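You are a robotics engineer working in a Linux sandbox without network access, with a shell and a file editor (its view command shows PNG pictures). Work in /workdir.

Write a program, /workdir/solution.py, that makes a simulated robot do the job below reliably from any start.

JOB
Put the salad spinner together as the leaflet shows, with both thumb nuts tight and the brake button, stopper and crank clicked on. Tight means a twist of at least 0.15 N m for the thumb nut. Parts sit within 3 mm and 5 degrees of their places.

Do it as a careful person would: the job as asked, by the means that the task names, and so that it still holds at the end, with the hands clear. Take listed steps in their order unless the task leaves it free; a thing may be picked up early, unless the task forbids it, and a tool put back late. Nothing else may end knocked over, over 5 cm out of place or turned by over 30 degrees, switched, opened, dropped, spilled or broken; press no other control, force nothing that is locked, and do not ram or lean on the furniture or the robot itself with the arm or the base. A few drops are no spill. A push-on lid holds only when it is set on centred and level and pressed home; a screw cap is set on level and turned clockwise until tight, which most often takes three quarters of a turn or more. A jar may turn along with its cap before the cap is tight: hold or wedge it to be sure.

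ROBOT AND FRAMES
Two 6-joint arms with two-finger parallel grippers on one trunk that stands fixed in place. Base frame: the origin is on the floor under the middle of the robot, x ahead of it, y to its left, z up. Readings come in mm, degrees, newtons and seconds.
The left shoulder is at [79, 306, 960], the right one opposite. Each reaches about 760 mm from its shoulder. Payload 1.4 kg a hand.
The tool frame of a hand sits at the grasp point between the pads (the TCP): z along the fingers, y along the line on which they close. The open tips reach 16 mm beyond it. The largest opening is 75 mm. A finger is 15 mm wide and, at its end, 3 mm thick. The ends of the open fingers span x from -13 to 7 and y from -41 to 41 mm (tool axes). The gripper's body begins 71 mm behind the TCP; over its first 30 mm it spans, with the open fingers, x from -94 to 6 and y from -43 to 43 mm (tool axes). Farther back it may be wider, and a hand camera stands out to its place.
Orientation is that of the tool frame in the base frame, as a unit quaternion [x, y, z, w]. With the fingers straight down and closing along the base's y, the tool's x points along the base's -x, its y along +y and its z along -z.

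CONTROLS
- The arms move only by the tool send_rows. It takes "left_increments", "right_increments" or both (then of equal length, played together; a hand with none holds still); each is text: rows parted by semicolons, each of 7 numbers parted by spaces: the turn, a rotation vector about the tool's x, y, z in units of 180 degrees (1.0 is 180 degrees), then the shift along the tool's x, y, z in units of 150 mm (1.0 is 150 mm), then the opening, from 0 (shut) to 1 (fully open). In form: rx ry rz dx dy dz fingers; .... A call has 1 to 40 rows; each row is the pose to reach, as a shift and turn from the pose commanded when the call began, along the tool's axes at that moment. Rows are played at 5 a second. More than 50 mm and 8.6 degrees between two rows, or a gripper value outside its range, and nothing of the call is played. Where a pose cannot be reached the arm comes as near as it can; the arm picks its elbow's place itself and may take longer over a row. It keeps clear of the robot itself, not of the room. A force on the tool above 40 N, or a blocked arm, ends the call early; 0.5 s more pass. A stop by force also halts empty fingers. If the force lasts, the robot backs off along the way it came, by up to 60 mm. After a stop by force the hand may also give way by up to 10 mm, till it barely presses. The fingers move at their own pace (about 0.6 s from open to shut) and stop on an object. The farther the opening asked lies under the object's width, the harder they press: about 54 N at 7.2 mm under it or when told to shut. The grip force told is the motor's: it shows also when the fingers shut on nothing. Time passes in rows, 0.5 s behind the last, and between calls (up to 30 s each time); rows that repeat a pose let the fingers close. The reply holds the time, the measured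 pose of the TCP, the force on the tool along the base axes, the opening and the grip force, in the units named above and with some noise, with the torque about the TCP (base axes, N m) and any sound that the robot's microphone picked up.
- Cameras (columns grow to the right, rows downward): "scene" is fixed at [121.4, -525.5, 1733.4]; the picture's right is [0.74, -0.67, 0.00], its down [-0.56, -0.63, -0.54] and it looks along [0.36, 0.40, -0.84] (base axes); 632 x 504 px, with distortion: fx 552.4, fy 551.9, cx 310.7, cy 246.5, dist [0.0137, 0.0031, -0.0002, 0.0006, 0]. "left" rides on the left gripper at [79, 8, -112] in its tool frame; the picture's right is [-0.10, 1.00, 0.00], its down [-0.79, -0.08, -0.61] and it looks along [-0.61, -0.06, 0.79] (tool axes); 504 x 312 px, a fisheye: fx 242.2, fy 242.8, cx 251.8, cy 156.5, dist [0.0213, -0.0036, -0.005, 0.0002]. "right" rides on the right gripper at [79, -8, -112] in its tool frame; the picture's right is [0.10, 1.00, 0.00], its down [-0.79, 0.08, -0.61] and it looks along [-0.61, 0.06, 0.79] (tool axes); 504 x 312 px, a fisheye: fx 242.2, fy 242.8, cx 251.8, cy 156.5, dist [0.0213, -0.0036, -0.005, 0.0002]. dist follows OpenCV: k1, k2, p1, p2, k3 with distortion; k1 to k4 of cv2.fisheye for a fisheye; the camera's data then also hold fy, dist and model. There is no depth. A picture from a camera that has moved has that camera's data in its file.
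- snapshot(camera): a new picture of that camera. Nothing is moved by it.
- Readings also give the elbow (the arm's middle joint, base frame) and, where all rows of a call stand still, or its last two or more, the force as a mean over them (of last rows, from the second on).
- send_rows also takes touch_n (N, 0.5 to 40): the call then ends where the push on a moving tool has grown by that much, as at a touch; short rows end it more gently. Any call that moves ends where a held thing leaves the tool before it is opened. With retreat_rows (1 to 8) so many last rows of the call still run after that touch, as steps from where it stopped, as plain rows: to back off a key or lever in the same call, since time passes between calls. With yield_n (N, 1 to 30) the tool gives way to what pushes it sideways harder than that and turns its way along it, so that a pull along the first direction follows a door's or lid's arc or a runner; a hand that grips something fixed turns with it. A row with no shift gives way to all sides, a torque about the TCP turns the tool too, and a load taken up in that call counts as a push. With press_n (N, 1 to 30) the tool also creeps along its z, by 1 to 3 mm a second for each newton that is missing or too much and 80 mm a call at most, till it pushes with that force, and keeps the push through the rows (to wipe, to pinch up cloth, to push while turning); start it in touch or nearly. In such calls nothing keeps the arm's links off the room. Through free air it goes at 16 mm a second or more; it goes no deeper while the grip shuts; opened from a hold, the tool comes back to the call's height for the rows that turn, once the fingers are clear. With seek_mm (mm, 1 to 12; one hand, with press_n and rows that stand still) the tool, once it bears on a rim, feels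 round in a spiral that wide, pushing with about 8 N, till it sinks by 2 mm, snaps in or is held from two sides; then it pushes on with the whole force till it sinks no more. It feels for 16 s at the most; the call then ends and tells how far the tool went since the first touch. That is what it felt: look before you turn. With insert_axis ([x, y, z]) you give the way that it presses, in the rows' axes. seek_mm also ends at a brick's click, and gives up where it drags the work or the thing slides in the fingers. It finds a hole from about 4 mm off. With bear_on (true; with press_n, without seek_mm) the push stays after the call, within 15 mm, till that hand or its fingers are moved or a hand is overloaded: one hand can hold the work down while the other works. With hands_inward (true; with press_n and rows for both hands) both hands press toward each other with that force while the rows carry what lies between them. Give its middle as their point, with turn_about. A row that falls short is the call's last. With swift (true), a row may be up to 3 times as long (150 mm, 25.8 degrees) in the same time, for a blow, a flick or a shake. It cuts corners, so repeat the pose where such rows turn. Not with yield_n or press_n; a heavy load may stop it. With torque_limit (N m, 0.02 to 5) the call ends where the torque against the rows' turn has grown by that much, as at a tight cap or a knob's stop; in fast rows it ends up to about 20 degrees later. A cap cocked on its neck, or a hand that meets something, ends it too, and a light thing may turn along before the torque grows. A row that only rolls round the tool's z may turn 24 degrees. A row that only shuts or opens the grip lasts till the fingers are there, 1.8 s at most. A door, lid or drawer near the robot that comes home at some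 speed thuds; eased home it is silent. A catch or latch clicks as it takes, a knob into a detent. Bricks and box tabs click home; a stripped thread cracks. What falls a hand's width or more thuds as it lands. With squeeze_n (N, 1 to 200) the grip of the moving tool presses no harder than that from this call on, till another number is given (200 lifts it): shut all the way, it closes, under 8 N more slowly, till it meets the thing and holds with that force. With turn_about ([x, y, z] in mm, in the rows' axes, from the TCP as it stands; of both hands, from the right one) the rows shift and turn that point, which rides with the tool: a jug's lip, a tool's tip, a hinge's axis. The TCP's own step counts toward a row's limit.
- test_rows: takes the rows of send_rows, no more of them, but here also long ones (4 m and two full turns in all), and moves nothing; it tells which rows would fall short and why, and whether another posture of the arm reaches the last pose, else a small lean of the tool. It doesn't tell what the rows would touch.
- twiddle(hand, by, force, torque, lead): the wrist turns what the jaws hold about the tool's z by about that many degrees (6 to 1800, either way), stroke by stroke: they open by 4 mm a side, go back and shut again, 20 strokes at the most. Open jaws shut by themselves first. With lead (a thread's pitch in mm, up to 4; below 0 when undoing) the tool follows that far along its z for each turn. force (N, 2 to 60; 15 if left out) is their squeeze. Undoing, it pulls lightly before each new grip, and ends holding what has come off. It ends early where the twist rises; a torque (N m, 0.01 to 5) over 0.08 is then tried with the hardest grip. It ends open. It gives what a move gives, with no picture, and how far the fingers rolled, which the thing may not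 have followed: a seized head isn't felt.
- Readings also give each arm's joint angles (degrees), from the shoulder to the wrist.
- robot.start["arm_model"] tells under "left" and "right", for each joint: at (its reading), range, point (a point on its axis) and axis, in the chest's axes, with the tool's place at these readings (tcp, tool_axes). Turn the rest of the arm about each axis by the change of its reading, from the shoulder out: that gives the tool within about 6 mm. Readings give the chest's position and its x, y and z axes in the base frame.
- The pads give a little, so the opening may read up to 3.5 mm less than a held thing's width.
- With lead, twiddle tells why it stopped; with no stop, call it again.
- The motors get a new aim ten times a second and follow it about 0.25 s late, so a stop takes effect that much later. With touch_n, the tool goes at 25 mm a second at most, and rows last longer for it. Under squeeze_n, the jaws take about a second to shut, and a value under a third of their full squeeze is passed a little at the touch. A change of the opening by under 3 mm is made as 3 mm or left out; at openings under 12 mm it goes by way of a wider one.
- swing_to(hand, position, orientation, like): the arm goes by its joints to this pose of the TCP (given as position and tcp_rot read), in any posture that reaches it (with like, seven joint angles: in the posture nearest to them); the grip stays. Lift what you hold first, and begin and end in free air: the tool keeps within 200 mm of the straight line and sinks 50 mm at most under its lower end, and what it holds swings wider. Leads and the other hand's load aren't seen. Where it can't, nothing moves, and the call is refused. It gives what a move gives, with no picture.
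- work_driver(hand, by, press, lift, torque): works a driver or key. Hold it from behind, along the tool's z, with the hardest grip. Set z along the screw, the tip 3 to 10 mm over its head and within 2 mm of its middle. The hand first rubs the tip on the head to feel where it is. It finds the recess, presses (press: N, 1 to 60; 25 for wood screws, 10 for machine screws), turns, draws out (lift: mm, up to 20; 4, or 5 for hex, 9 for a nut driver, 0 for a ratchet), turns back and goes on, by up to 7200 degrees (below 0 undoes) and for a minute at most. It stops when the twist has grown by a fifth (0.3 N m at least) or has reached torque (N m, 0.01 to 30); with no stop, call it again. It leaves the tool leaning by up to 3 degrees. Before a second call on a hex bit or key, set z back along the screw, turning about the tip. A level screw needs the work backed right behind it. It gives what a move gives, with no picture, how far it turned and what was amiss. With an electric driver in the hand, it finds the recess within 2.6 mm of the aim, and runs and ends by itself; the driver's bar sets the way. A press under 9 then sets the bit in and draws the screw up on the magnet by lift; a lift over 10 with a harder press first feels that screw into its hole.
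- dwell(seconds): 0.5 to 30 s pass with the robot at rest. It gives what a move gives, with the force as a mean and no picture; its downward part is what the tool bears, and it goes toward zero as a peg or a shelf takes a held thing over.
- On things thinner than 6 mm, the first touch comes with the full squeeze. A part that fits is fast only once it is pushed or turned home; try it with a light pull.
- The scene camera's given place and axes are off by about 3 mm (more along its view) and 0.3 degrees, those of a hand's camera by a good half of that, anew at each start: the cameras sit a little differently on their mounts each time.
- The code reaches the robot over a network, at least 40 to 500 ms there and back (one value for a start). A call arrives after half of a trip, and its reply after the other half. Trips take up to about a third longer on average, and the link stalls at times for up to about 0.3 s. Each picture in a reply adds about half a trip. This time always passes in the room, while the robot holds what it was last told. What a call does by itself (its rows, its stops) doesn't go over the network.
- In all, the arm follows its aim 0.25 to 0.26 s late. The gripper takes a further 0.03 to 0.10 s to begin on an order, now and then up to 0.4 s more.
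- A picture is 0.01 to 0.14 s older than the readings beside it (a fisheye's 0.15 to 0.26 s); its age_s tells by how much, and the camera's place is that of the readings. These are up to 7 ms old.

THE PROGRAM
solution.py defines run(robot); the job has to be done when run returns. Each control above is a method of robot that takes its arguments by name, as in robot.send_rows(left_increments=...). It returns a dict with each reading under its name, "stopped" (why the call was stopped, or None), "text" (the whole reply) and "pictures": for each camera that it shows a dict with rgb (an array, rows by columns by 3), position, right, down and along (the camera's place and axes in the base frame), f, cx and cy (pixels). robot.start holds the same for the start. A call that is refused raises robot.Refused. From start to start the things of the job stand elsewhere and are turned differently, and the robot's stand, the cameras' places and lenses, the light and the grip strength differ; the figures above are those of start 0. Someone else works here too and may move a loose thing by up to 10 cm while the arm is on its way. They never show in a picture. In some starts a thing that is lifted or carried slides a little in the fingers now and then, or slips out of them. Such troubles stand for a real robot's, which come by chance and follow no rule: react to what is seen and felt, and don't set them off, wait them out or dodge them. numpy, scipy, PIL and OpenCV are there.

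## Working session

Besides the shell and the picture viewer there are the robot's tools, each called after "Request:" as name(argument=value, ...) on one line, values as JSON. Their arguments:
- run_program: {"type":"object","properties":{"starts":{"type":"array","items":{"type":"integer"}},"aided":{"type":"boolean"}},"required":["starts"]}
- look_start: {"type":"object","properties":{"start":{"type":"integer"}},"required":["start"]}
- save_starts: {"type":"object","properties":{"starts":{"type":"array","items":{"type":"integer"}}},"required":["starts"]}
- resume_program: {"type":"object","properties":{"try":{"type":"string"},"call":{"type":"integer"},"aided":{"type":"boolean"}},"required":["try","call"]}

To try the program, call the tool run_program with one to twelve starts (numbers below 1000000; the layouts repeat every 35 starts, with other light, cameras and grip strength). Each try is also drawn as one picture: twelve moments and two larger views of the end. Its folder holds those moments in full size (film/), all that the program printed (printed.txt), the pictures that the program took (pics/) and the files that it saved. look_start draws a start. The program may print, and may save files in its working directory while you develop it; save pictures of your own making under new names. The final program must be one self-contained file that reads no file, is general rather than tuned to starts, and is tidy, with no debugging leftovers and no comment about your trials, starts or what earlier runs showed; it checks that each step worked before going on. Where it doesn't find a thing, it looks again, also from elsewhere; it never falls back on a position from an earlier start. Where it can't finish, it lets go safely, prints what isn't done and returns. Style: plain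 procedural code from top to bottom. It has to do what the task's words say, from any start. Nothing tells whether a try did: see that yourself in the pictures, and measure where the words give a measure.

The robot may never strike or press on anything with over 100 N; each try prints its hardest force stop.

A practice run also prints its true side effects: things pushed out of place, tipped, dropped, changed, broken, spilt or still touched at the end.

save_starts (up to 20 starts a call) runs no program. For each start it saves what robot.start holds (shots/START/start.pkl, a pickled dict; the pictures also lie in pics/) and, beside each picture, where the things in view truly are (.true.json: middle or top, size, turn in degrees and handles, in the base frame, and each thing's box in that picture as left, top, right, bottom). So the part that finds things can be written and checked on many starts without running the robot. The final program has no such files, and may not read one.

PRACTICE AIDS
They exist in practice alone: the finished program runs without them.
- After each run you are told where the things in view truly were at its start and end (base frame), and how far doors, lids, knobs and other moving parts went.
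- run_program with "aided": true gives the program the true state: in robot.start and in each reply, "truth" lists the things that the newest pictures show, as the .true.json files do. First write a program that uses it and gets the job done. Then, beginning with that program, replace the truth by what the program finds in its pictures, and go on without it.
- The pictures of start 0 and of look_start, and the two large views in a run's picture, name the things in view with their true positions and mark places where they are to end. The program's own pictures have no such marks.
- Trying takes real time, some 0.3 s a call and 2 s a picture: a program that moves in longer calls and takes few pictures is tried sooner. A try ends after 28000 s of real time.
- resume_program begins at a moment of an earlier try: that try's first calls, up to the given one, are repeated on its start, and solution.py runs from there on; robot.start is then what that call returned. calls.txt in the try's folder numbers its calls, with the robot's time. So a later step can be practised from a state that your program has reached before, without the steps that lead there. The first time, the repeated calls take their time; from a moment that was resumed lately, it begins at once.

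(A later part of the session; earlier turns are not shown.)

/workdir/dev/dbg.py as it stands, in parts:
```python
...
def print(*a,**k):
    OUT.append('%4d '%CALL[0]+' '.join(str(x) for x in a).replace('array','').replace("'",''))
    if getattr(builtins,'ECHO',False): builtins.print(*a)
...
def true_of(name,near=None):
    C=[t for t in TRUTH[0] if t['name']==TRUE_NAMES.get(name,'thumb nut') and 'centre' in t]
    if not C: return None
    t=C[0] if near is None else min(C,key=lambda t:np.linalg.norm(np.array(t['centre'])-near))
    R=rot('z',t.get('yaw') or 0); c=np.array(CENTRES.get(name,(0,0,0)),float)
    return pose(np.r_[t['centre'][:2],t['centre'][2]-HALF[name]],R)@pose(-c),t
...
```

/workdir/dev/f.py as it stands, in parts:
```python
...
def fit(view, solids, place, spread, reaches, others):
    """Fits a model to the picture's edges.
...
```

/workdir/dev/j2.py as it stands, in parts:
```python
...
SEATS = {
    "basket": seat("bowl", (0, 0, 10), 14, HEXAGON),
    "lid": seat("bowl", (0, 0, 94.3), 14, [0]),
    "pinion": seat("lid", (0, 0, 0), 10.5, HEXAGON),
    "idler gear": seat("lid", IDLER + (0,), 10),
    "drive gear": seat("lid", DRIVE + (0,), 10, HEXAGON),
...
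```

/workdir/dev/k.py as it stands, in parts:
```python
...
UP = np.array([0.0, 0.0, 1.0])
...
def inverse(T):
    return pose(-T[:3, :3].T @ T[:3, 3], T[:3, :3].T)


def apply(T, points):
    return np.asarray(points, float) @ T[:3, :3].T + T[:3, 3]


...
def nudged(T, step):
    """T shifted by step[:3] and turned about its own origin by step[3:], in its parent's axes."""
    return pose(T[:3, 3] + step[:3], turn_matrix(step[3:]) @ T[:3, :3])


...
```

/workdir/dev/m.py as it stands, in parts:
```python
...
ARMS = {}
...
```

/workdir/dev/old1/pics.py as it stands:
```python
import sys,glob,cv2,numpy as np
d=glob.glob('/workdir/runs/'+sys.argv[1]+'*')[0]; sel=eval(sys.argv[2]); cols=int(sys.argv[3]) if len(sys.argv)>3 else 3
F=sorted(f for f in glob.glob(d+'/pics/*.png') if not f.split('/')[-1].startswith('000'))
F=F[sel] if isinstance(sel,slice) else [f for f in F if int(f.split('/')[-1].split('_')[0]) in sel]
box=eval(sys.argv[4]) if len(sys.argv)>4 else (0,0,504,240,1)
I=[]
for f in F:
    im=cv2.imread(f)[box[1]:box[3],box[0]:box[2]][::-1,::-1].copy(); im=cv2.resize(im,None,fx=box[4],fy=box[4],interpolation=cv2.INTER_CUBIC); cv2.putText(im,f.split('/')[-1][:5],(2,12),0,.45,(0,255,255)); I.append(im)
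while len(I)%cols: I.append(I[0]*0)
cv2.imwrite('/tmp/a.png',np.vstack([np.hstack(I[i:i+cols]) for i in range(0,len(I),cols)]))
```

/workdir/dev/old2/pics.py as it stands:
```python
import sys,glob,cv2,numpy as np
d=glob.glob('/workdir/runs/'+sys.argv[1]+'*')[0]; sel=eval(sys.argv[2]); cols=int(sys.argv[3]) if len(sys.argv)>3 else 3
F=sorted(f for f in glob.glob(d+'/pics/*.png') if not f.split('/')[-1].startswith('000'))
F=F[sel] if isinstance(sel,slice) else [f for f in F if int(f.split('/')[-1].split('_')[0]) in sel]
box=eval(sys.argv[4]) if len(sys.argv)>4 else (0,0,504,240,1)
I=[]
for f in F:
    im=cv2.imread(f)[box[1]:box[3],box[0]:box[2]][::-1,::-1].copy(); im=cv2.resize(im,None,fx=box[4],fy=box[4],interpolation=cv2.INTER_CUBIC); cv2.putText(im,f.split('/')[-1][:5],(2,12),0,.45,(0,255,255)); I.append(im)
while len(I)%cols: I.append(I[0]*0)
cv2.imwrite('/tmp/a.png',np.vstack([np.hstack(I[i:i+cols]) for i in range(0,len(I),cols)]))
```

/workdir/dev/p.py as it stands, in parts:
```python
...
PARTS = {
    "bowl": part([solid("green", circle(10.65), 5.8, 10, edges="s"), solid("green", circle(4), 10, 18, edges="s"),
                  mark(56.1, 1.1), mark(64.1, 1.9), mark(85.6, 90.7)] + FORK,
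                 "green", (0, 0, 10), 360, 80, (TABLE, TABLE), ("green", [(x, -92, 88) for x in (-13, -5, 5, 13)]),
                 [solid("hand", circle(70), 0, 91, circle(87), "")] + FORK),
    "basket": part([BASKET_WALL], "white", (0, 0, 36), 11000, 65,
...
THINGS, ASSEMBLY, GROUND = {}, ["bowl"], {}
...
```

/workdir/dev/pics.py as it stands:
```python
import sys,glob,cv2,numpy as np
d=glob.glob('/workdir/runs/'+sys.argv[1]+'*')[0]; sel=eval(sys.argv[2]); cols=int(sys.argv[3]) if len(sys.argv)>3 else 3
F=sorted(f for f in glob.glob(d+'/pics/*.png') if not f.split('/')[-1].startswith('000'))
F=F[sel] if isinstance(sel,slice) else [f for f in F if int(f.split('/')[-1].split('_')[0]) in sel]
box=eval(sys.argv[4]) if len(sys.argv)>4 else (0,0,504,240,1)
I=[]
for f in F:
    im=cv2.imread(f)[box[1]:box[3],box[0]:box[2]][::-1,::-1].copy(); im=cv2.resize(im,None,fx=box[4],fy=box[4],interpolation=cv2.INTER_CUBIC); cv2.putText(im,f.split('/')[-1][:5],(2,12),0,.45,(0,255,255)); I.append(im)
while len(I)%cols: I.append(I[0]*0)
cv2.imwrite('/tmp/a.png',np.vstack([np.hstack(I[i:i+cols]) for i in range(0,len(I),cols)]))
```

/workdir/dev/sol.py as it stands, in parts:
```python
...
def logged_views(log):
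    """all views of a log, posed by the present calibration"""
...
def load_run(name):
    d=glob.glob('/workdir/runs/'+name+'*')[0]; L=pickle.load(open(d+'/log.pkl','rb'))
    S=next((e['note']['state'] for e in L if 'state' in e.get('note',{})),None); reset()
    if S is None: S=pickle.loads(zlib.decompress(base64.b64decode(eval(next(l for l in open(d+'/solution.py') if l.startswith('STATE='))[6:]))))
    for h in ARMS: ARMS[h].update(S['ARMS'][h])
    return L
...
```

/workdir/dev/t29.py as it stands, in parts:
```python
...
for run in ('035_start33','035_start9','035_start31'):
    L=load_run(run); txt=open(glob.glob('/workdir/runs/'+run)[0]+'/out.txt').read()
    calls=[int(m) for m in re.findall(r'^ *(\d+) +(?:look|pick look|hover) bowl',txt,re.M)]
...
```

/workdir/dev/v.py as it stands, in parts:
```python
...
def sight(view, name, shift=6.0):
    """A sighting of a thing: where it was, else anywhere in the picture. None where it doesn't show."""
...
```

Request:
run_program(starts=[33,9,31,0,22,11], aided=true)

```text
start 33: the program ran to its end; ended at 1948 s after 863 calls; force stops 0; side effects: none; picture: runs/036_start33/film.png
truly, at the start (base frame, mm): spinner bowl middle [386.0, -59.0, 790.0], turned -95.0 degrees; spinner basket middle [460.0, 267.0, 792.0], turned -91.0 degrees; spinner lid middle [449.0, -284.0, 758.0], turned -85.0 degrees; yellow pinion middle [335.0, 304.0, 755.0], turned -91.0 degrees; blue idler gear middle [334.0, 234.0, 755.0], turned -91.0 degrees; white drive gear middle [332.0, 149.0, 766.0], turned -91.0 degrees; gear cover middle [458.0, 125.0, 753.0], turned -91.0 degrees; brake spring middle [257.0, -209.0, 753.0], turned -109.0 degrees; thumb nut middle [445.0, -431.0, 758.0], turned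 -85.0 degrees; thumb nut middle [387.0, -435.0, 758.0], turned -85.0 degrees; crank wheel middle [518.0, -424.0, 761.0], turned -85.0 degrees; brake button middle [325.0, -345.0, 754.0], turned -85.0 degrees; rinse stopper middle [330.0, -402.0, 754.0], turned -85.0 degrees; second spinner tray middle [425.0, -332.0, 747.0], turned -85.0 degrees; first spinner tray middle [413.0, 208.0, 748.0], turned -91.0 degrees
truly, at the end (base frame, mm): spinner bowl middle [329.0, -27.0, 790.0], turned -33.0 degrees; spinner basket middle [332.0, -23.0, 798.0], turned -154.0 degrees; spinner lid middle [330.0, -27.0, 838.0], turned -33.0 degrees; white drive gear middle [378.0, -52.0, 850.0], turned -91.0 degrees; gear cover middle [356.0, -38.0, 843.0], turned -34.0 degrees; thumb nut middle [298.0, -54.0, 853.0], turned -41.0 degrees; thumb nut middle [348.0, 23.0, 853.0], turned -40.0 degrees; crank wheel middle [378.0, -52.0, 873.0], turned -30.0 degrees; brake button middle [288.0, 7.0, 854.0], turned -57.0 degrees; rinse stopper middle [332.0, -89.0, 845.0], turned -13.0 degrees; second spinner tray middle [424.0, -332.0, 747.0], turned -85.0 degrees; first spinner tray middle [414.0, 208.0, 748.0], turned -91.0 degrees; green napkin middle [571.0, 508.0, 757.0], its own corners [[652.0, 569.0, 741.0], [596.0, 468.0, 741.0], [578.0, 362.0, 741.0], [459.0, 589.0, 741.0]], 40% lying open
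 863 all done

start 9: the program ran to its end; ended at 2036 s after 887 calls; force stops 0; side effects: none; picture: runs/036_start9/film.png
truly, at the start (base frame, mm): spinner bowl middle [402.0, -107.0, 790.0], turned -85.0 degrees; spinner basket middle [442.0, 225.0, 792.0], turned -92.0 degrees; spinner lid middle [416.0, -380.0, 758.0], turned -86.0 degrees; yellow pinion middle [317.0, 265.0, 755.0], turned -92.0 degrees; blue idler gear middle [315.0, 195.0, 755.0], turned -92.0 degrees; white drive gear middle [311.0, 110.0, 766.0], turned -92.0 degrees; gear cover middle [436.0, 83.0, 753.0], turned -92.0 degrees; brake spring middle [439.0, -225.0, 753.0], turned -116.0 degrees; thumb nut middle [410.0, -527.0, 758.0], turned -86.0 degrees; thumb nut middle [353.0, -531.0, 758.0], turned -86.0 degrees; crank wheel middle [483.0, -521.0, 761.0], turned -86.0 degrees; brake button middle [292.0, -440.0, 754.0], turned -86.0 degrees; rinse stopper middle [296.0, -497.0, 754.0], turned -86.0 degrees; second spinner tray middle [391.0, -428.0, 747.0], turned -86.0 degrees; first spinner tray middle [394.0, 167.0, 748.0], turned -92.0 degrees
truly, at the end (base frame, mm): spinner bowl middle [312.0, -71.0, 790.0], turned -22.0 degrees; spinner basket middle [314.0, -66.0, 798.0], turned -142.0 degrees; spinner lid middle [311.0, -72.0, 838.0], turned -22.0 degrees; gear cover middle [338.0, -75.0, 843.0], turned -22.0 degrees; brake spring middle [264.0, -45.0, 847.0], turned -84.0 degrees; thumb nut middle [285.0, -104.0, 853.0], turned -41.0 degrees; thumb nut middle [320.0, -19.0, 853.0], turned -32.0 degrees; crank wheel middle [363.0, -86.0, 873.0], turned -22.0 degrees; brake button middle [263.0, -45.0, 854.0], turned -33.0 degrees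; rinse stopper middle [326.0, -131.0, 845.0], turned -3.0 degrees; second spinner tray middle [391.0, -428.0, 747.0], turned -86.0 degrees; first spinner tray middle [394.0, 167.0, 748.0], turned -92.0 degrees; green napkin middle [571.0, 458.0, 757.0], its own corners [[652.0, 519.0, 741.0], [596.0, 418.0, 741.0], [578.0, 312.0, 741.0], [459.0, 539.0, 741.0]], 40% lying open
 887 all done

start 31: the program ran to its end; ended at 2379 s after 1009 calls; force stops 0; side effects: none; picture: runs/036_start31/film.png
truly, at the start (base frame, mm): spinner bowl middle [598.0, 43.0, 790.0], turned 76.0 degrees; spinner basket middle [583.0, 399.0, 792.0], turned -89.0 degrees; spinner lid middle [597.0, -210.0, 758.0], turned -76.0 degrees; yellow pinion middle [457.0, 432.0, 755.0], turned -89.0 degrees; blue idler gear middle [458.0, 362.0, 755.0], turned -89.0 degrees; white drive gear middle [459.0, 277.0, 766.0], turned -89.0 degrees; gear cover middle [586.0, 257.0, 753.0], turned -89.0 degrees; brake spring middle [422.0, -35.0, 753.0], turned 81.0 degrees; thumb nut middle [617.0, -356.0, 758.0], turned -76.0 degrees; thumb nut middle [561.0, -370.0, 758.0], turned -76.0 degrees; crank wheel middle [688.0, -338.0, 761.0], turned -76.0 degrees; brake button middle [485.0, -290.0, 754.0], turned -76.0 degrees; rinse stopper middle [499.0, -346.0, 754.0], turned -76.0 degrees; first spinner tray middle [538.0, 338.0, 748.0], turned -89.0 degrees; second spinner tray middle [581.0, -261.0, 747.0], turned -76.0 degrees
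truly, at the end (base frame, mm): spinner bowl middle [473.0, 82.0, 790.0], turned 17.0 degrees; spinner basket middle [472.0, 88.0, 798.0], turned -103.0 degrees; spinner lid middle [474.0, 82.0, 838.0], turned 16.0 degrees; gear cover middle [499.0, 95.0, 843.0], turned 16.0 degrees; thumb nut middle [448.0, 129.0, 853.0], turned -58.0 degrees; thumb nut middle [474.0, 41.0, 853.0], turned -58.0 degrees; crank wheel middle [524.0, 103.0, 873.0], turned -32.0 degrees; brake button middle [420.0, 73.0, 854.0], turned -28.0 degrees; rinse stopper middle [523.0, 45.0, 845.0], turned -47.0 degrees; first spinner tray middle [538.0, 338.0, 748.0], turned -89.0 degrees; second spinner tray middle [579.0, -261.0, 747.0], turned -77.0 degrees
1009 all done

start 0: the program ran to its end; ended at 956 s after 426 calls; force stops 0; side effects: none; picture: runs/036_start0/film.png
truly, at the start (base frame, mm): spinner bowl middle [457.0, -131.0, 790.0], turned 178.0 degrees; spinner basket middle [624.0, 194.0, 792.0], turned -92.0 degrees; spinner lid middle [608.0, -388.0, 758.0], turned -97.0 degrees; yellow pinion middle [500.0, 234.0, 755.0], turned -92.0 degrees; blue idler gear middle [497.0, 164.0, 755.0], turned -92.0 degrees; white drive gear middle [494.0, 79.0, 766.0], turned -92.0 degrees; gear cover middle [619.0, 52.0, 753.0], turned -92.0 degrees; brake spring middle [620.0, -186.0, 753.0], turned 48.0 degrees; thumb nut middle [575.0, -531.0, 758.0], turned -97.0 degrees; thumb nut middle [517.0, -524.0, 758.0], turned -97.0 degrees; crank wheel middle [647.0, -540.0, 761.0], turned -97.0 degrees; brake button middle [475.0, -423.0, 754.0], turned -97.0 degrees; rinse stopper middle [468.0, -480.0, 754.0], turned -97.0 degrees; first spinner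 tray middle [576.0, 136.0, 748.0], turned -92.0 degrees
truly, at the end (base frame, mm): spinner bowl middle [457.0, -130.0, 790.0], turned 179.0 degrees; spinner basket middle [456.0, -136.0, 798.0], turned -120.0 degrees; spinner lid middle [456.0, -130.0, 838.0], turned 179.0 degrees; yellow pinion middle [456.0, -136.0, 839.0], turned -119.0 degrees; blue idler gear middle [521.0, 174.0, 753.0], turned -16.0 degrees; white drive gear middle [493.0, 79.0, 766.0], turned -92.0 degrees; gear cover middle [618.0, 52.0, 753.0], turned -92.0 degrees; brake spring middle [620.0, -186.0, 753.0], turned 48.0 degrees; thumb nut middle [575.0, -531.0, 758.0], turned -97.0 degrees; thumb nut middle [517.0, -524.0, 758.0], turned -97.0 degrees; crank wheel middle [647.0, -540.0, 761.0], turned -97.0 degrees; brake button middle [475.0, -423.0, 754.0], turned -97.0 degrees; rinse stopper middle [468.0, -480.0, 754.0], turned -97.0 degrees; first spinner tray middle [575.0, 136.0, 748.0], turned -92.0 degrees; green napkin middle [721.0, 457.0, 757.0], its own corners [[802.0, 519.0, 741.0], [746.0, 418.0, 741.0], [728.0, 311.0, 741.0], [610.0, 539.0, 741.0]], 40% lying open; second spinner tray middle [575.0, -430.0, 747.0], turned -97.0 degrees
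 426 FAILED Trouble("the idler gear isnt where it was")

start 22: the program ran to its end; ended at 29 s after 16 calls; force stops 0; side effects: none; picture: runs/036_start22/film.png
truly, at the start (base frame, mm): spinner bowl middle [533.0, -6.0, 790.0], turned 102.0 degrees; spinner basket middle [614.0, 335.0, 792.0], turned -91.0 degrees; spinner lid middle [581.0, -288.0, 758.0], turned -88.0 degrees; yellow pinion middle [488.0, 372.0, 755.0], turned -91.0 degrees; blue idler gear middle [487.0, 302.0, 755.0], turned -91.0 degrees; white drive gear middle [486.0, 217.0, 766.0], turned -91.0 degrees; gear cover middle [612.0, 193.0, 753.0], turned -91.0 degrees; brake spring middle [409.0, -213.0, 753.0], turned 66.0 degrees; thumb nut middle [571.0, -434.0, 758.0], turned -88.0 degrees; thumb nut middle [513.0, -437.0, 758.0], turned -88.0 degrees; crank wheel middle [644.0, -432.0, 761.0], turned -88.0 degrees; brake button middle [455.0, -343.0, 754.0], turned -88.0 degrees; rinse stopper middle [457.0, -400.0, 754.0], turned -88.0 degrees; second spinner tray middle [555.0, -335.0, 747.0], turned -88.0 degrees; first spinner tray middle [567.0, 276.0, 748.0], turned -91.0 degrees
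truly, at the end (base frame, mm): spinner bowl middle [533.0, -6.0, 790.0], turned 102.0 degrees; spinner basket middle [614.0, 335.0, 792.0], turned -91.0 degrees; spinner lid middle [581.0, -288.0, 758.0], turned -88.0 degrees; yellow pinion middle [488.0, 372.0, 755.0], turned -91.0 degrees; blue idler gear middle [487.0, 302.0, 755.0], turned -91.0 degrees; white drive gear middle [486.0, 217.0, 766.0], turned -91.0 degrees; gear cover middle [612.0, 193.0, 753.0], turned -91.0 degrees; brake spring middle [409.0, -213.0, 753.0], turned 66.0 degrees; thumb nut middle [571.0, -434.0, 758.0], turned -88.0 degrees; thumb nut middle [513.0, -437.0, 758.0], turned -88.0 degrees; crank wheel middle [644.0, -432.0, 761.0], turned -88.0 degrees; brake button middle [455.0, -343.0, 754.0], turned -88.0 degrees; rinse stopper middle [457.0, -400.0, 754.0], turned -88.0 degrees; second spinner tray middle [555.0, -335.0, 747.0], turned -88.0 degrees; first spinner tray middle [567.0, 276.0, 748.0], turned -91.0 degrees
  16 FAILED Trouble("the lid or the bowl wasnt found")

start 11: the program ran to its end; ended at 2188 s after 923 calls; force stops 0; side effects: none; picture: runs/036_start11/film.png
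truly, at the start (base frame, mm): spinner bowl middle [476.0, -17.0, 790.0], turned -88.0 degrees; spinner basket middle [491.0, 320.0, 792.0], turned -93.0 degrees; spinner lid middle [500.0, -237.0, 758.0], turned -94.0 degrees; yellow pinion middle [367.0, 361.0, 755.0], turned -93.0 degrees; blue idler gear middle [364.0, 291.0, 755.0], turned -93.0 degrees; white drive gear middle [360.0, 206.0, 766.0], turned -93.0 degrees; gear cover middle [485.0, 178.0, 753.0], turned -93.0 degrees; brake spring middle [329.0, -84.0, 753.0], turned 144.0 degrees; thumb nut middle [474.0, -381.0, 758.0], turned -94.0 degrees; thumb nut middle [416.0, -377.0, 758.0], turned -94.0 degrees; crank wheel middle [547.0, -386.0, 761.0], turned -94.0 degrees; brake button middle [369.0, -278.0, 754.0], turned -94.0 degrees; rinse stopper middle [365.0, -335.0, 754.0], turned -94.0 degrees; second spinner tray middle [469.0, -280.0, 747.0], turned -94.0 degrees; first spinner tray middle [443.0, 262.0, 748.0], turned -93.0 degrees
truly, at the end (base frame, mm): spinner bowl middle [358.0, 40.0, 790.0], turned 47.0 degrees; spinner basket middle [354.0, 44.0, 798.0], turned -133.0 degrees; spinner lid middle [359.0, 40.0, 838.0], turned 47.0 degrees; gear cover middle [372.0, 64.0, 843.0], turned 47.0 degrees; thumb nut middle [313.0, 67.0, 853.0], turned -57.0 degrees; thumb nut middle [380.0, 4.0, 853.0], turned -84.0 degrees; crank wheel middle [391.0, 84.0, 873.0], turned -28.0 degrees; brake button middle [318.0, 5.0, 854.0], turned -49.0 degrees; rinse stopper middle [420.0, 32.0, 845.0], turned -47.0 degrees; first spinner tray middle [443.0, 263.0, 748.0], turned -93.0 degrees; second spinner tray middle [469.0, -280.0, 747.0], turned -94.0 degrees
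 923 all done
```

```bash
cd /workdir/runs; sed -n '/== pinion/,$p' 036_start0/out.txt | grep -v 'arrive\|  off \|press' | cut -c1-150 | head -50; cd ../dev; python3 pics.py 036_start22 "slice(0,7)" 3 "(0,0,504,250,0.9)"
```

```text
 168 == pinion call 168 t 359.2
 171   look idler gear left (q0.94, ([-2. ,  0.3, -0. , -0. ,  0. , -0. ]), E[0.9 0.0 -0.0 y0 t0])
 171 plan idler gear right cost 7.2 grip [0.  0.  2.5] q [ 46.  70. -40. -70.   2.  -2.] [ 28.  16.  34. -85. -17. -25.] tilt 40
 174   pick look idler gear q0.80 [ 8.   4.8  0.   0.  -0.  -0. ] E[8.9 4.8 0.0 y0 t0]
 176   pick look idler gear q0.75 [-1.7 -0.7  0.   0.   0.  -0. ] E[7.1 4.1 0.0 y0 t0]
 182   lowered 3 [-1.7 -0.9 -4.3 -0.2  0.1  0.1] [-1.1, -1.5, 2.9]
 185   held idler gear q0.80 [-1.4  0.7 -0.   0.7 -0.5 -0. ] gap 17.4 E[6.6 3.0 2.1 y0 t4]
 187   held idler gear q0.77 [ 0.1  0.2 -0.   0.   0.3 -0. ] gap 17.4 E[7.1 -0.7 1.4 y0 t2]
 187   base lid (q0.75, ([ 2.8, -0.2,  1.7,  0.3, -0.3, -0.2]), E[3.1 -0.8 1.5 y-1 t0])
 189   held idler gear q0.78 [ 0.1  0.   0.   0.4  0.1 -0. ] gap 17.4 E[6.7 -1.7 1.6 y0 t2]
 189   base lid (q0.74, ([-0. , -0.7,  0.3,  0.2, -0.3, -0.2]), E[3.1 -1.4 1.7 y-1 t0])
 196   lowered 4 [ 1.7  0.7 -5.7 -0.1  0.3  0.1] [-1.3, -0.6, 2.4]
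 199   insert idler gear try 0 0 0 height 4.3
 203   held idler gear q0.86 [-0.2 -0.  -0.  -0.4 -0.6  0. ] gap 17.4 E[6.6 -0.8 1.9 y0 t1]
 203   base lid (q0.66, ([-2. ,  0.7, -0.2,  0.3, -0.2, -0.2]), E[3.1 -0.8 1.4 y-1 t0])
 213   lowered 4 [ 3.6 -0.1 -5.6 -0.5 -0.3 -0.4] [-1.6, -1.4, 3.2]
 217   insert idler gear try 0 0 0 height 5.1
 221   held idler gear q0.85 [-0.  -0.1 -0.   0.3  0.2  0. ] gap 17.0 E[6.2 -0.7 1.0 y0 t1]
 221   base lid (q0.75, ([-1. ,  0.6,  0.2,  0.3, -0.2,  1.2]), E[3.1 -1.1 1.5 y0 t0])
 229   lowered 4 [ 0.9  0.3 -5.3 -0.1 -0.1  0. ] [0.0, -0.7, 1.2]
 232   insert idler gear try 2.5 0 0 height 4.3
 236   held idler gear q0.88 [-0.1  0.1 -0.  -0.  -0.4  0. ] gap 17.0 E[6.2 -0.4 1.1 y0 t1]
 236   base lid (q0.78, ([-0.1,  0.5,  0.3,  0.3, -0.2, -0.4]), E[3.0 -0.6 1.7 y-0 t0])
 246   lowered 4 [ 3.5  1.  -2.5 -0.2 -0.1 -0.1] [-1.9, -0.7, 6.7]
 249   insert idler gear try -2.5 0 0 height 8.0
 253   held idler gear q0.86 [-0.  -0.  -0.   0.3  0.4  0. ] gap 17.0 E[6.4 -2.0 1.5 y0 t1]
 253   base lid (q0.69, ([ 0.8, -1.4, -0.4,  0.3, -0.2, -0.3]), E[2.8 -2.0 1.2 y-0 t0])
 261   lowered 4 [ 2.4  0.4 -1.8 -0.3 -0.5 -0.1] [-2.9, -1.3, 6.5]
 265   insert idler gear try 0 2.2 0 height 4.9
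 269   held idler gear q0.88 [ 0.1  0.  -0.   0.2 -0.4  0. ] gap 17.0 E[7.0 -1.0 1.8 y0 t1]
 269   base lid (q0.68, ([-0.3,  0.7,  0.5,  0.3, -0.2,  0. ]), E[2.5 -1.3 1.6 y-0 t0])
 279   lowered 4 [ 3.7  1.4 -5.6  0.  -0.4 -0.1] [-1.5, -0.4, 3.7]
 282   insert idler gear try 0 -2.2 0 height 4.6
 286   held idler gear q0.83 [-0.1  0.  -0.  -0.3 -0.  -0. ] gap 17.0 E[6.0 -0.2 1.1 y0 t1]
 286   base lid (q0.73, ([-0.5,  0.3, -0.2,  0.3, -0.2,  0.7]), E[1.9 0.0 1.3 y-1 t0])
 291   lowered 1 [-0.8 -0.7 -3.6  0.1  0.3 -0.1] [-0.1, 0.2, 1.1]
 294   insert idler gear try 5 0 0 height 6.0
 298   held idler gear q0.81 [-0.1 -0.  -0.   0.1 -0.3  0. ] gap 17.0 E[6.5 -0.8 1.1 y0 t2]
 298   base lid (q0.71, ([ 0.4, -0.5,  0.2,  0.3, -0.3, -0. ]), E[2.3 -0.5 1.5 y-1 t0])
 305   lowered 4 [ 4.9  0.7 -2.1 -0.2 -0.4 -0.2] [-2.2, -1.4, 6.8]
 308   insert idler gear try -5 0 0 height 8.7
 312   held idler gear q0.81 [ 0.2  0.  -0.   0.1 -0.1 -0. ] gap 17.0 E[6.7 -1.1 0.9 y0 t2]
 312   base lid (q0.76, ([ 0.4,  0.1,  0. ,  0.3, -0.3, -0.5]), E[3.8 -1.4 1.4 y-0 t0])
 319   lowered 4 [ 2.9  0.8 -2.2 -0.  -0.2  0. ] [-3.2, -0.8, 5.5]
 323   insert idler gear try 3 2.5 0 height 4.8
 327   held idler gear q0.81 [-0.1 -0.  -0.  -0.1 -0.1  0. ] gap 17.0 E[6.2 -0.2 1.6 y0 t2]
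 327   base lid (q0.76, ([ 0.5,  1.5,  0.5,  0.3, -0.2,  0.6]), E[2.2 0.1 1.7 y-1 t0])
 335   lowered 4 [ 2.5  0.4 -2.3 -0.2  0.2 -0. ] [-2.9, -1.7, 6.1]
 339   insert idler gear try -3 -2.5 0 height 4.4
 343   held idler gear q0.79 [ 0.3  0.  -0.   0.1 -0.2  0. ] gap 17.0 E[6.0 -0.6 1.4 y0 t2]
```

View /tmp/a.png

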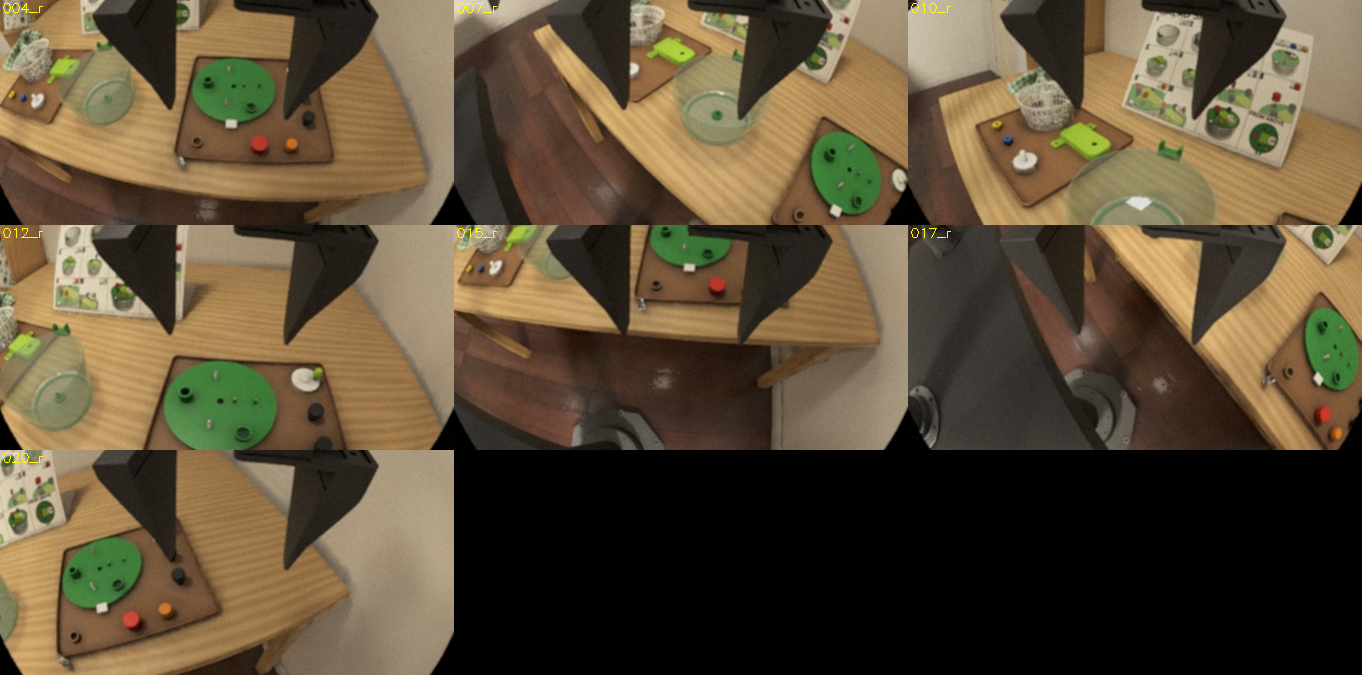

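```bash
cd /workdir/runs; cat > ../dev/sm.py <<'E'
"""sm.py RUN... : one line per part"""
import sys,glob,re
for d in sorted(sum((glob.glob('/workdir/runs/'+a+'*') for a in sys.argv[1:]),[])):
    try: T=open(d+'/out.txt').read().split('\n')
    except Exception: continue
    print('#####',d.split('/')[-1]); cur=[]; E=lambda l:[float(x) for x in re.search(r'E\[(\S+) (\S+) (\S+)',l).groups()] if 'E[' in l else None
    held=None; prev=''; lastlook=None
    for l in T:
        w=l[5:].split()
        if not w: continue
        if w[0]=='plan': cur.append('%s c%s t%s'%(re.search(r'(left|right)',l).group(1)[0],re.search(r'cost (\S+)',l).group(1),w[-1])); picked=False
        elif w[0]=='pick': lastlook=E(l)
        elif w[0]=='lowered' and not picked: picked=True; cur.append('low%s'%re.search(r'\[(.*?)\]',l).group(1).split()[2])
        elif w[0]=='held': held=E(l); hq=re.search(r'q(\d\.\d+)',l).group(1); rel=None
        elif w[0]=='base': base=E(l)
        elif w[0]=='insert':
            cur.append('q%s rel(%s) h%s'%(hq,' '.join('%.1f'%(a-b) for a,b in zip(held,base)) if held and base else '',w[-1]) if not cur[-1].startswith(('q','h')) else 'h'+w[-1])
        elif w[0]=='check': cur.append('chk '+re.search(r'(True|False) q\S+',l).group(0).replace('True ','')+' '+','.join(re.search(r'\[(.*?)\]',l).group(1).split()[:3])+' '+(re.search(r'R\[.*\]',l) or [''])[0])
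        elif w[0] in('push','tight','the','neither','FAILED') or (w[0]=='!!' and 'snap' not in l): cur.append('<'+l.strip()[:70]+'>')
        elif w[0]=='==':
            if cur and len(cur)>0: print(' '.join(w[1:-4])[:10].ljust(10),w[-3],' '.join(cur)[:330])
            cur=[]
    if cur: print('...',' '.join(cur)[:400])
E
python3 ../dev/sm.py 036
```

```text
##### 036_start0
basket     90 l c6.3 t40 low-2. q0.47 rel(-1.0 1.3 -1.1) h-1.1 chk q0.79 -0.3,0.9,-0.3 R[-0.2 -1.3 1.0 y61 t0]
lid        133 r c6.7 t32 low-1.2 q0.72 rel(-0.8 1.2 1.1) h2.3 chk q0.75 -5.3,0.7,4.5 R[2.3 -0.9 5.2 y-2 t2] chk q0.75 -6.1,0.,4.1 R[2.3 -0.9 5.2 y-2 t2] chk q0.75 -4.9,1.,4. R[2.3 -0.9 5.2 y-2 t2] <131 the lid doesnt show in its place>
pinion     168 l c6.4 t40 low0.5 q0.85 rel(-1.8 2.2 1.8) h-3.9 chk q0.76 -0.8,-0.5,0. R[0.8 -0.3 -1.0 y60 t0]
... r c7.2 t40 low-4.3 q0.78 rel(3.6 -0.3 -0.1) h4.3 h5.1 h4.3 h8.0 h4.9 h4.6 h6.0 h8.7 h4.8 h4.4 h4.5 h8.4 <371 the idler gear wont go into its place; trying again> l c10.9 t40 low-1.3 <394 the grip on the idler gear is wrong; trying again> l c10.7 t40 <405 the idler gear isnt where it was; trying again> l c10.7 t40 <416 the idler gear isnt where it was; trying again> l c10.7 t40 <423 the idler gear 
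##### 036_start11
bowl       94 l c1.5 t10 low-1.6 l c0.8 t13 low-2.8
basket     126 l c0.3 t8 low-0. q0.89 rel() h3.0 chk q0.84 0.1,-0.2,0.3 R[0.1 -0.6 1.0 y-179 t0]
lid        170 r c0.9 t0 low-1.8 q0.77 rel(0.8 -3.7 0.7) h0.6 chk q0.82 -0.7,1.1,-1. R[0.8 -0.7 1.2 y-1 t0]
pinion     199 l c0.1 t0 low0.5 q0.72 rel(0.2 0.2 1.4) h0.2 chk q0.64 -0.9,-0.9,0. R[-0.7 0.1 -1.0 y-179 t0]
idler gear 229 l c1.1 t0 low0.1 q0.58 rel(0.4 -0.1 1.0) h-0.1 chk q0.75 0.6,-0.3,-0. R[0.0 -0.3 -1.0 y-92 t0]
drive gear 263 l c0.3 t8 low-1.8 q0.53 rel(-0.8 0.1 0.6) h-0.4 chk q0.61 0.6,0.3,-0. R[-0.1 -0.2 -1.0 y179 t0]
cover      303 l c3.3 t0 low-1.1 q0.68 rel(0.3 1.0 1.3) h-0.3 chk q0.89 -1.4,-0.2,0. R[-0.7 1.0 -1.0 y-0 t0]
first nut  339 r c0.7 t8 low-1. q0.48 rel(0.4 -1.7 1.0) h-0.7 chk q0.69 -0.3,1.1,-0. R[0.2 0.2 -1.0 y-79 t0]
first nutT 531 <530   tight after 2195.0>
second nut 561 r c0.5 t8 low-1.3 q0.53 rel(-0.1 -0.8 -0.6) h-1.1 chk q0.58 -0.6,0.7,-0. R[0.0 0.1 -1.0 y-93 t0]
second nut 754 <753   tight after 2215.0>
spring     792 r c5.0 t32 low-0.1 q0.63 rel() h1.3 chk q0.76 -0.9,0.1,-0. R[-0.3 -0.9 -3.0 y69 t0]
button     827 r c0.3 t8 low0.9 q0.79 rel(-0.9 -0.7 0.8) h0.1 chk q0.69 -0.9,0.6,0. R[0.4 -0.2 -0.5 y-96 t0]
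stopper    866 r c1.0 t16 low-0.7 q0.71 rel(-1.0 -1.2 -0.7) h0.4 chk q0.89 -0.8,1.,0. R[0.5 0.4 -1.0 y-94 t0]
crank      922 r c2.3 t16 low-0.1 q0.74 rel(-1.9 -4.3 1.2) h10.9 h1.8 chk q0.77 -1.7,1.,-0. R[0.0 0.3 -1.0 y-75 t0]
##### 036_start22
... <16 FAILED Trouble("the lid or the bowl wasnt found")>
##### 036_start31
bowl       74 l c1.1 t13 low-2.6
basket     111 l c2.4 t24 low-1.2 q0.68 rel(-1.7 1.5 -0.5) h-0.8 chk False q0.87 -1.8,-2.,-1.1 R[0.1 0.0 1.0 y-120 t0] chk q0.89 -0.5,0.5,-0.2 R[0.1 0.0 1.0 y-120 t0]
lid        208 r c3.1 t24 <118 the basket doesnt show; trying again> r c3.1 t24 <129 the basket doesnt show; trying again> r c3.1 t24 <140 the basket doesnt show; trying again> r c3.1 t24 <151 the basket doesnt show; trying again> r c3.2 t24 low-2. q0.72 rel(1.8 -3.2 1.1) h7.0 h0.9 chk q0.79 1.4,-2.8,-1.6 R[-1.1 0.3 1.2 y1 t0]
pinion     245 l c0.4 t8 low-2.2 q0.63 rel(0.4 -0.9 0.3) h-1.0 chk q0.77 0.4,-0.3,0. R[0.7 -1.2 -1.0 y-120 t0]
idler gear 273 l c2.9 t8 low-0.9 q0.74 rel(-0.4 -0.5 1.2) h1.2 chk q0.81 -0.,-0.5,0. R[-0.7 0.1 -1.0 y-105 t0]
drive gear 307 l c1.2 t16 low0.7 q0.65 rel(0.8 0.1 -0.1) h-2.0 chk q0.79 -0.5,-0.2,0. R[0.1 0.4 -1.0 y-119 t0]
cover      341 l c6.2 t16 low-3.4 q0.83 rel(-0.7 -0.6 1.3) h-0.2 chk q0.87 0.,-0.3,0.7 R[0.6 0.1 -1.0 y-0 t0]
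first nut  378 r c5.3 t32 low1. q0.66 rel(-0.7 -1.4 2.2) h-0.1 chk q0.47 -0.8,0.6,-0. R[-0.8 -0.3 -1.0 y-48 t0]
first nutT 562 <561   tight after 2190.0>
second nut 630 r c3.4 t24 low-2.3 q0.82 rel(0.4 -0.5 2.0) h3.7 h12.2 h1.7 chk q0.48 -1.2,0.6,-0. R[-0.0 -0.6 -1.0 y-49 t0]
second nut 833 <637 the second nut isnt on its stud; trying again> <832   tight after 2200.0>
spring     872 r c4.5 t32 low-0.4 q0.54 rel(3.3 1.6 -1.1) h1.2 chk q0.76 -0.2,0.4,-0. R[0.1 -1.3 -3.0 y52 t0]
button     910 r c2.3 t24 low0.4 q0.78 rel(0.4 0.0 0.9) h-0.1 chk q0.72 -0.4,-0.3,0. R[-0.6 -0.1 -0.5 y-45 t0]
stopper    951 r c4.7 t32 low1. q0.72 rel(-1.8 -1.4 -1.1) h-1.2 chk q0.76 -1.2,0.9,-0. R[0.0 0.1 -1.0 y-63 t0]
crank      1008 r c7.9 t40 low0.7 q0.71 rel(-1.9 -3.7 0.9) h0.0 <991   push crank left most 22> chk q0.81 -1.6,1.1,-0. R[-0.1 0.1 -1.0 y-48 t0]
##### 036_start33
bowl       70 r c0.6 t10 low0.5
basket     106 l c0.3 t8 low-1.5 q0.82 rel(-0.2 1.2 0.1) h0.1 chk q0.78 -0.,-0.6,0.2 R[-0.0 -0.5 1.0 y-121 t0]
lid        145 r c0.0 t0 low-0.1 q0.72 rel(-0.2 -1.7 0.9) h1.5 chk q0.73 0.8,-0.4,0.1 R[1.0 0.5 1.2 y-1 t0]
pinion     179 l c0.3 t8 low0.1 q0.63 rel(-0.2 1.1 1.1) h0.4 chk q0.73 0.3,-1.3,0. R[0.4 -1.3 -1.0 y-120 t0]
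idler gear 211 l c0.5 t8 low-0.1 q0.70 rel(0.4 0.4 1.6) h0.0 chk q0.71 0.,-1.1,0. R[0.4 -0.6 -1.0 y-80 t0]
drive gear 245 l c1.1 t16 low0.5 q0.57 rel(-0.8 -0.6 0.7) h-0.3 chk q0.66 0.6,-1.1,-0. R[-0.3 0.2 -1.0 y-58 t0]
cover      283 l c1.2 t8 low-0.4 q0.91 rel(-0.1 0.9 1.5) h0.3 chk q0.80 -0.4,-1.5,0.7 R[1.3 -1.0 -1.0 y-0 t0]
first nut  317 r c0.3 t8 low0.9 q0.88 rel(-0.9 -1.1 1.1) h-1.6 chk q0.83 -0.4,0.2,-0. R[-0.6 -0.0 -1.0 y20 t0]
first nutT 502 <501   tight after 2195.0>
second nut 532 r c0.0 t0 low0.5 q0.85 rel(-0.1 -1.0 0.3) h-0.5 chk q0.67 -0.3,-0.9,0. R[0.5 -0.5 -1.0 y20 t0]
second nut 711 <710   tight after 2195.0>
spring     746 r c0.6 t8 low0. q0.47 rel(-0.3 -0.1 0.8) h0.4 chk q0.85 0.2,1.6,-0. R[1.1 -0.1 -3.0 y-94 t0]
button     784 r c0.3 t0 low-0.5 q0.61 rel(-0.1 -0.3 0.3) h-0.7 chk q0.60 -0.2,1.,0. R[-0.3 0.2 -0.5 y-24 t0]
stopper    823 r c0.0 t0 low-0.7 q0.81 rel(0.2 -0.7 -0.3) h-0.0 chk q0.87 -0.5,-0.7,-0. R[-1.1 -0.3 -1.0 y20 t0]
crank      862 r c0.3 t8 low-0.1 q0.77 rel(0.0 -1.5 0.2) h0.3 chk q0.73 -2.8,-5.5,-0. R[-0.1 -1.1 -1.0 y3 t0] chk q0.66 0.3,-2.4,-0. R[-0.1 -1.1 -1.0 y3 t0]
##### 036_start9
bowl       73 r c0.4 t10 low-1.6
basket     110 l c0.3 t8 low-0.3 q0.86 rel(0.1 1.5 -0.7) h-0.2 chk q0.74 -0.1,0.7,-0.1 R[-0.6 -0.2 1.0 y-119 t0]
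lid        149 r c0.0 t0 low-0.4 q0.75 rel(0.9 -2.1 1.7) h1.9 chk q0.78 0.8,-0.5,0.4 R[-1.2 0.7 1.2 y0 t0]
pinion     184 l c0.3 t8 low-0. q0.77 rel(0.6 0.2 -0.3) h-1.0 chk q0.70 0.1,-1.,0. R[0.7 -1.0 -1.0 y-120 t0]
idler gear 222 l c2.9 t8 low-0.3 q0.74 rel(0.8 0.1 0.6) h-1.0 chk q0.72 -0.2,0.9,-0. R[0.1 0.2 -1.0 y-78 t0]
drive gear 259 r c0.3 t8 low-1.8 q0.58 rel(2.6 0.7 -2.6) h-3.4 chk q0.68 -0.,0.3,-0. R[-0.6 -1.2 -1.0 y-117 t0]
cover      296 l c1.9 t8 low1. q0.90 rel(0.3 0.9 1.4) h-0.5 chk q0.87 -0.6,1.3,-0.6 R[-0.8 0.2 -1.0 y0 t0]
first nut  329 r c0.2 t0 low0.5 q0.79 rel(1.3 0.8 -1.8) h-4.0 chk q0.63 -1.1,-1.4,-0. R[0.1 -0.6 -1.0 y19 t0]
first nutT 521 <520   tight after 2205.0>
second nut 556 r c0.0 t0 low0.9 q0.93 rel(1.1 0.9 -2.4) h-3.6 chk q0.78 -0.3,-1.1,-0. R[0.1 -0.8 -1.0 y4 t0]
second nut 737 <736   tight after 2190.0>
spring     779 r c0.0 t0 low0.4 q0.48 rel(1.1 -3.6 0.5) h14.9 h-0.0 chk q0.52 -0.8,-4.9,-0. R[-0.2 -0.2 -3.0 y-61 t0]
button     813 r c0.2 t0 low-0.7 q0.66 rel(1.3 -0.8 -0.3) h-1.7 chk q0.48 -0.4,-0.1,0. R[-0.2 -0.2 -0.5 y-10 t0]
stopper    847 r c0.0 t0 low0.9 q0.78 rel(0.7 -0.1 -2.6) h-2.8 chk q0.87 -0.6,-0.7,0. R[0.4 -0.2 -1.0 y19 t0]
crank      886 r c0.3 t8 low0.7 q0.61 rel(1.4 0.3 -2.1) h-1.9 chk q0.71 -0.7,-2.1,-0. R[-0.5 0.2 -1.0 y-0 t0] chk q0.73 -0.6,-2.9,-0. R[-0.5 0.2 -1.0 y-0 t0]
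```

```bash
cd /workdir/dev; cat > bench.py <<'E'
from sol import *
def states(run):
    """views of a run, each with the program's state before it"""
    for d in sorted(glob.glob('/workdir/runs/'+run+'*')):
        try: L=load_run(d.split('/')[-1])
        except Exception: continue
        for v in logged_views(L):
            pre=L[v['call']].get('pre')
            if pre is None or not ARMS['left']['calibrated']: continue
            THINGS.clear(); THINGS.update(copy.deepcopy(pre['THINGS'])); ASSEMBLY[:]=pre['ASSEMBLY']
            for h in ARMS: ARMS[h]['held']=None
            ARMS[v['side']]['held']=copy.deepcopy(pre['held']); ARMS[v['side']]['reply']={v['side']+'_finger_gap':v['gap']}
            TRUTH[0]=v['truth'] or []; v['stack']=pre['stack']; v['run']=d.split('/')[-1]; v['call']+=L[0].get('first',0)
            yield v
E
cat > t31.py <<'E'
exec(open('bench.py').read())
R={}
for v in states('036'):
    held=ARMS[v['side']]['held']
    if not held or 'hover' not in v['stack'] or SEATS[held['name']]['base']!='lid' or held['name']=='cover': continue
    name=held['name']; guess=v['tool']@held['place']; eye=v['camera']
    r=true_of(name,guess[:3,3]); b=true_of('lid'); seen=sight(v,'lid')
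    if not r or not b or not seen: continue
    p=SEATS[name]['poses'][0][:3,3]; off=apply(seen['pose'],p)-apply(b[0],p)+[0,0,0.6]
    sd=PARTS[name]['seed']; truth=apply(r[0],sd)+off
    line=apply(guess,sd)-eye[:3,3]; line/=np.linalg.norm(line); across=np.cross(line,UP); across/=np.linalg.norm(across); ways=np.column_stack([across,np.cross(across,line),line])
    out=[]
    for s in (0.01,10):
        x,c,q,_=fit(v,PARTS[name]['solids'],lambda x:inverse(eye)@nudged(guess,np.r_[ways@x[:3],x[3:]]),[2,2,s,1.5,1.5,4 if PARTS[name]['marker'] else .01],(6,4,3,2,2,2),[])
        out+=list(ways.T@(apply(nudged(guess,np.r_[ways@x[:3],x[3:]]),sd)-truth))+[q]
    R.setdefault(name.split()[-1] if 'nut' in name else name,{}).setdefault(v['run'][4:]+name[:1],[]).append(out+[np.degrees(np.arcsin(-line[2]))])
for n,D in R.items():
    print(n)
    for k,a in D.items(): a=np.array(a); print('  ',k.ljust(9),len(a),'elev %.0f'%a[0,8],'fixed',a[:,:4].mean(0).round(1),'free',a[:,4:8].mean(0).round(1),'sd %.1f'%a[:,6].std())
E
python3 t31.py
```

```text
pinion
   start0p   2 elev 20 fixed [-0.8  0.8 -2.9  0.9] free [-0.8  0.8 -2.9  0.8] sd 0.3
   start11p  2 elev 58 fixed [-0.3  0.3 -0.8  0.7] free [-0.4  0.2  2.9  0.8] sd 2.1
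   start31p  2 elev 50 fixed [0.6 0.6 0.4 0.6] free [ 0.8  0.5 -3.2  0.6] sd 2.9
   start33p  2 elev 50 fixed [-0.6 -0.1 -1.2  0.7] free [-0.5 -0.1 -3.2  0.8] sd 1.3
   start9p   2 elev 51 fixed [-0.4  0.2  0.5  0.8] free [-0.4  0.  -3.   0.8] sd 0.2
idler gear
   start0i   13 elev 19 fixed [0.4 0.6 3.7 0.8] free [0.4 0.5 1.6 0.8] sd 1.3
   start11i  2 elev 58 fixed [ 0.2  0.6 -0.4  0.6] free [0.1 0.7 2.  0.6] sd 3.9
   start31i  2 elev 51 fixed [ 0.  -0.3 -0.3  0.6] free [ 0.1 -0.4 -3.   0.7] sd 2.0
   start33i  2 elev 51 fixed [-0.1  0.8 -1.   0.6] free [-0.1  0.9  0.9  0.6] sd 0.0
   start9i   2 elev 51 fixed [-0.5  0.5  0.5  0.7] free [-0.5  0.7  2.3  0.7] sd 2.5
drive gear
   start11d  2 elev 52 fixed [ 0.4  0.3 -0.3  0.6] free [0.4 0.3 0.2 0.6] sd 0.1
   start31d  2 elev 45 fixed [-0.7 -0.6  1.3  0.6] free [-1.5 -1.1 -4.9  0.7] sd 0.4
   start33d  2 elev 45 fixed [ 0.7  0.7 -0.4  0.5] free [ 0.1  0.1 -6.5  0.6] sd 0.7
   start9d   2 elev 54 fixed [0.3 1.  3.9 0.5] free [ 0.1  0.8 -2.4  0.5] sd 1.8
nut
   start11f  2 elev 52 fixed [ 1.2 -0.5 -0.6  0.4] free [ 1.1 -0.4  1.1  0.5] sd 0.3
   start11s  2 elev 50 fixed [ 0.5 -0.9  0.   0.6] free [ 0.3 -0.9 -1.   0.6] sd 0.6
   start31f  1 elev 32 fixed [ 0.1 -0.3 -2.2  0.7] free [ 0.3 -0.4 -4.2  0.6] sd 0.0
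   start31s  2 elev 36 fixed [ 0.6  0.8 -1.7  0.8] free [ 0.6  0.9 -2.9  0.8] sd 0.2
   start33f  2 elev 51 fixed [-0.3 -1.  -0.9  0.9] free [-0.3 -1.  -1.1  0.9] sd 0.3
   start33s  2 elev 59 fixed [ 0.5 -0.7 -0.4  0.8] free [ 0.6 -0.6  1.   0.8] sd 0.2
   start9f   2 elev 59 fixed [0.9 0.2 3.2 0.8] free [0.9 0.1 1.5 0.8] sd 0.3
   start9s   2 elev 59 fixed [ 0.4 -0.4  3.1  0.9] free [ 0.5 -0.5  0.7  0.9] sd 0.4
button
   start11b  2 elev 51 fixed [ 0.4 -0.6 -1.1  0.8] free [ 0.4 -0.6 -0.7  0.8] sd 0.5
   start31b  2 elev 36 fixed [-0.3  1.1 -0.7  0.8] free [-0.4  1.1 -0.4  0.8] sd 0.0
   start33b  2 elev 59 fixed [ 0.1 -0.5  0.   0.6] free [ 0.2 -0.5 -0.2  0.7] sd 1.4
   start9b   2 elev 60 fixed [0.5 0.4 1.5 0.7] free [0.6 0.4 1.2 0.7] sd 0.1
stopper
   start11s  2 elev 43 fixed [ 0.3 -0.8 -0.7  0.7] free [ 0.3 -0.9 -1.7  0.7] sd 0.5
   start31s  2 elev 28 fixed [-0.  -0.  -0.6  0.7] free [-0.   0.  -1.6  0.7] sd 0.1
   start33s  2 elev 58 fixed [ 0.7 -0.4  0.3  0.9] free [ 0.7 -0.5  1.   0.9] sd 0.1
   start9s   2 elev 59 fixed [ 0.6 -1.1  2.8  0.8] free [ 0.7 -1.1  1.3  0.9] sd 1.0
crank
   start11c  3 elev 41 fixed [-1.3 -1.3 -4.5  0.8] free [-1.5 -1.4 -3.6  0.8] sd 0.6
   start31c  2 elev 20 fixed [ 0.3 -0.6 -3.9  0.7] free [ 0.2 -0.6 -1.4  0.7] sd 0.3
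   start33c  2 elev 49 fixed [ 1.5 -2.1 -0.9  0.7] free [ 1.5 -2.1  0.1  0.7] sd 0.6
   start9c   2 elev 52 fixed [ 1.6 -1.4  2.4  0.6] free [ 1.7 -1.3  0.2  0.7] sd 0.4
spring
   start31s  2 elev 30 fixed [0.4 1.8 4.  0.6] free [0.4 1.8 4.  0.6] sd 0.1
   start33s  2 elev 51 fixed [-0.4  0.2  0.7  0.7] free [-0.4  0.2  0.5  0.7] sd 0.1
   start9s   3 elev 60 fixed [ 1.8  0.1 -0.7  0.4] free [ 1.   1.3 -0.1  0.5] sd 4.5
```

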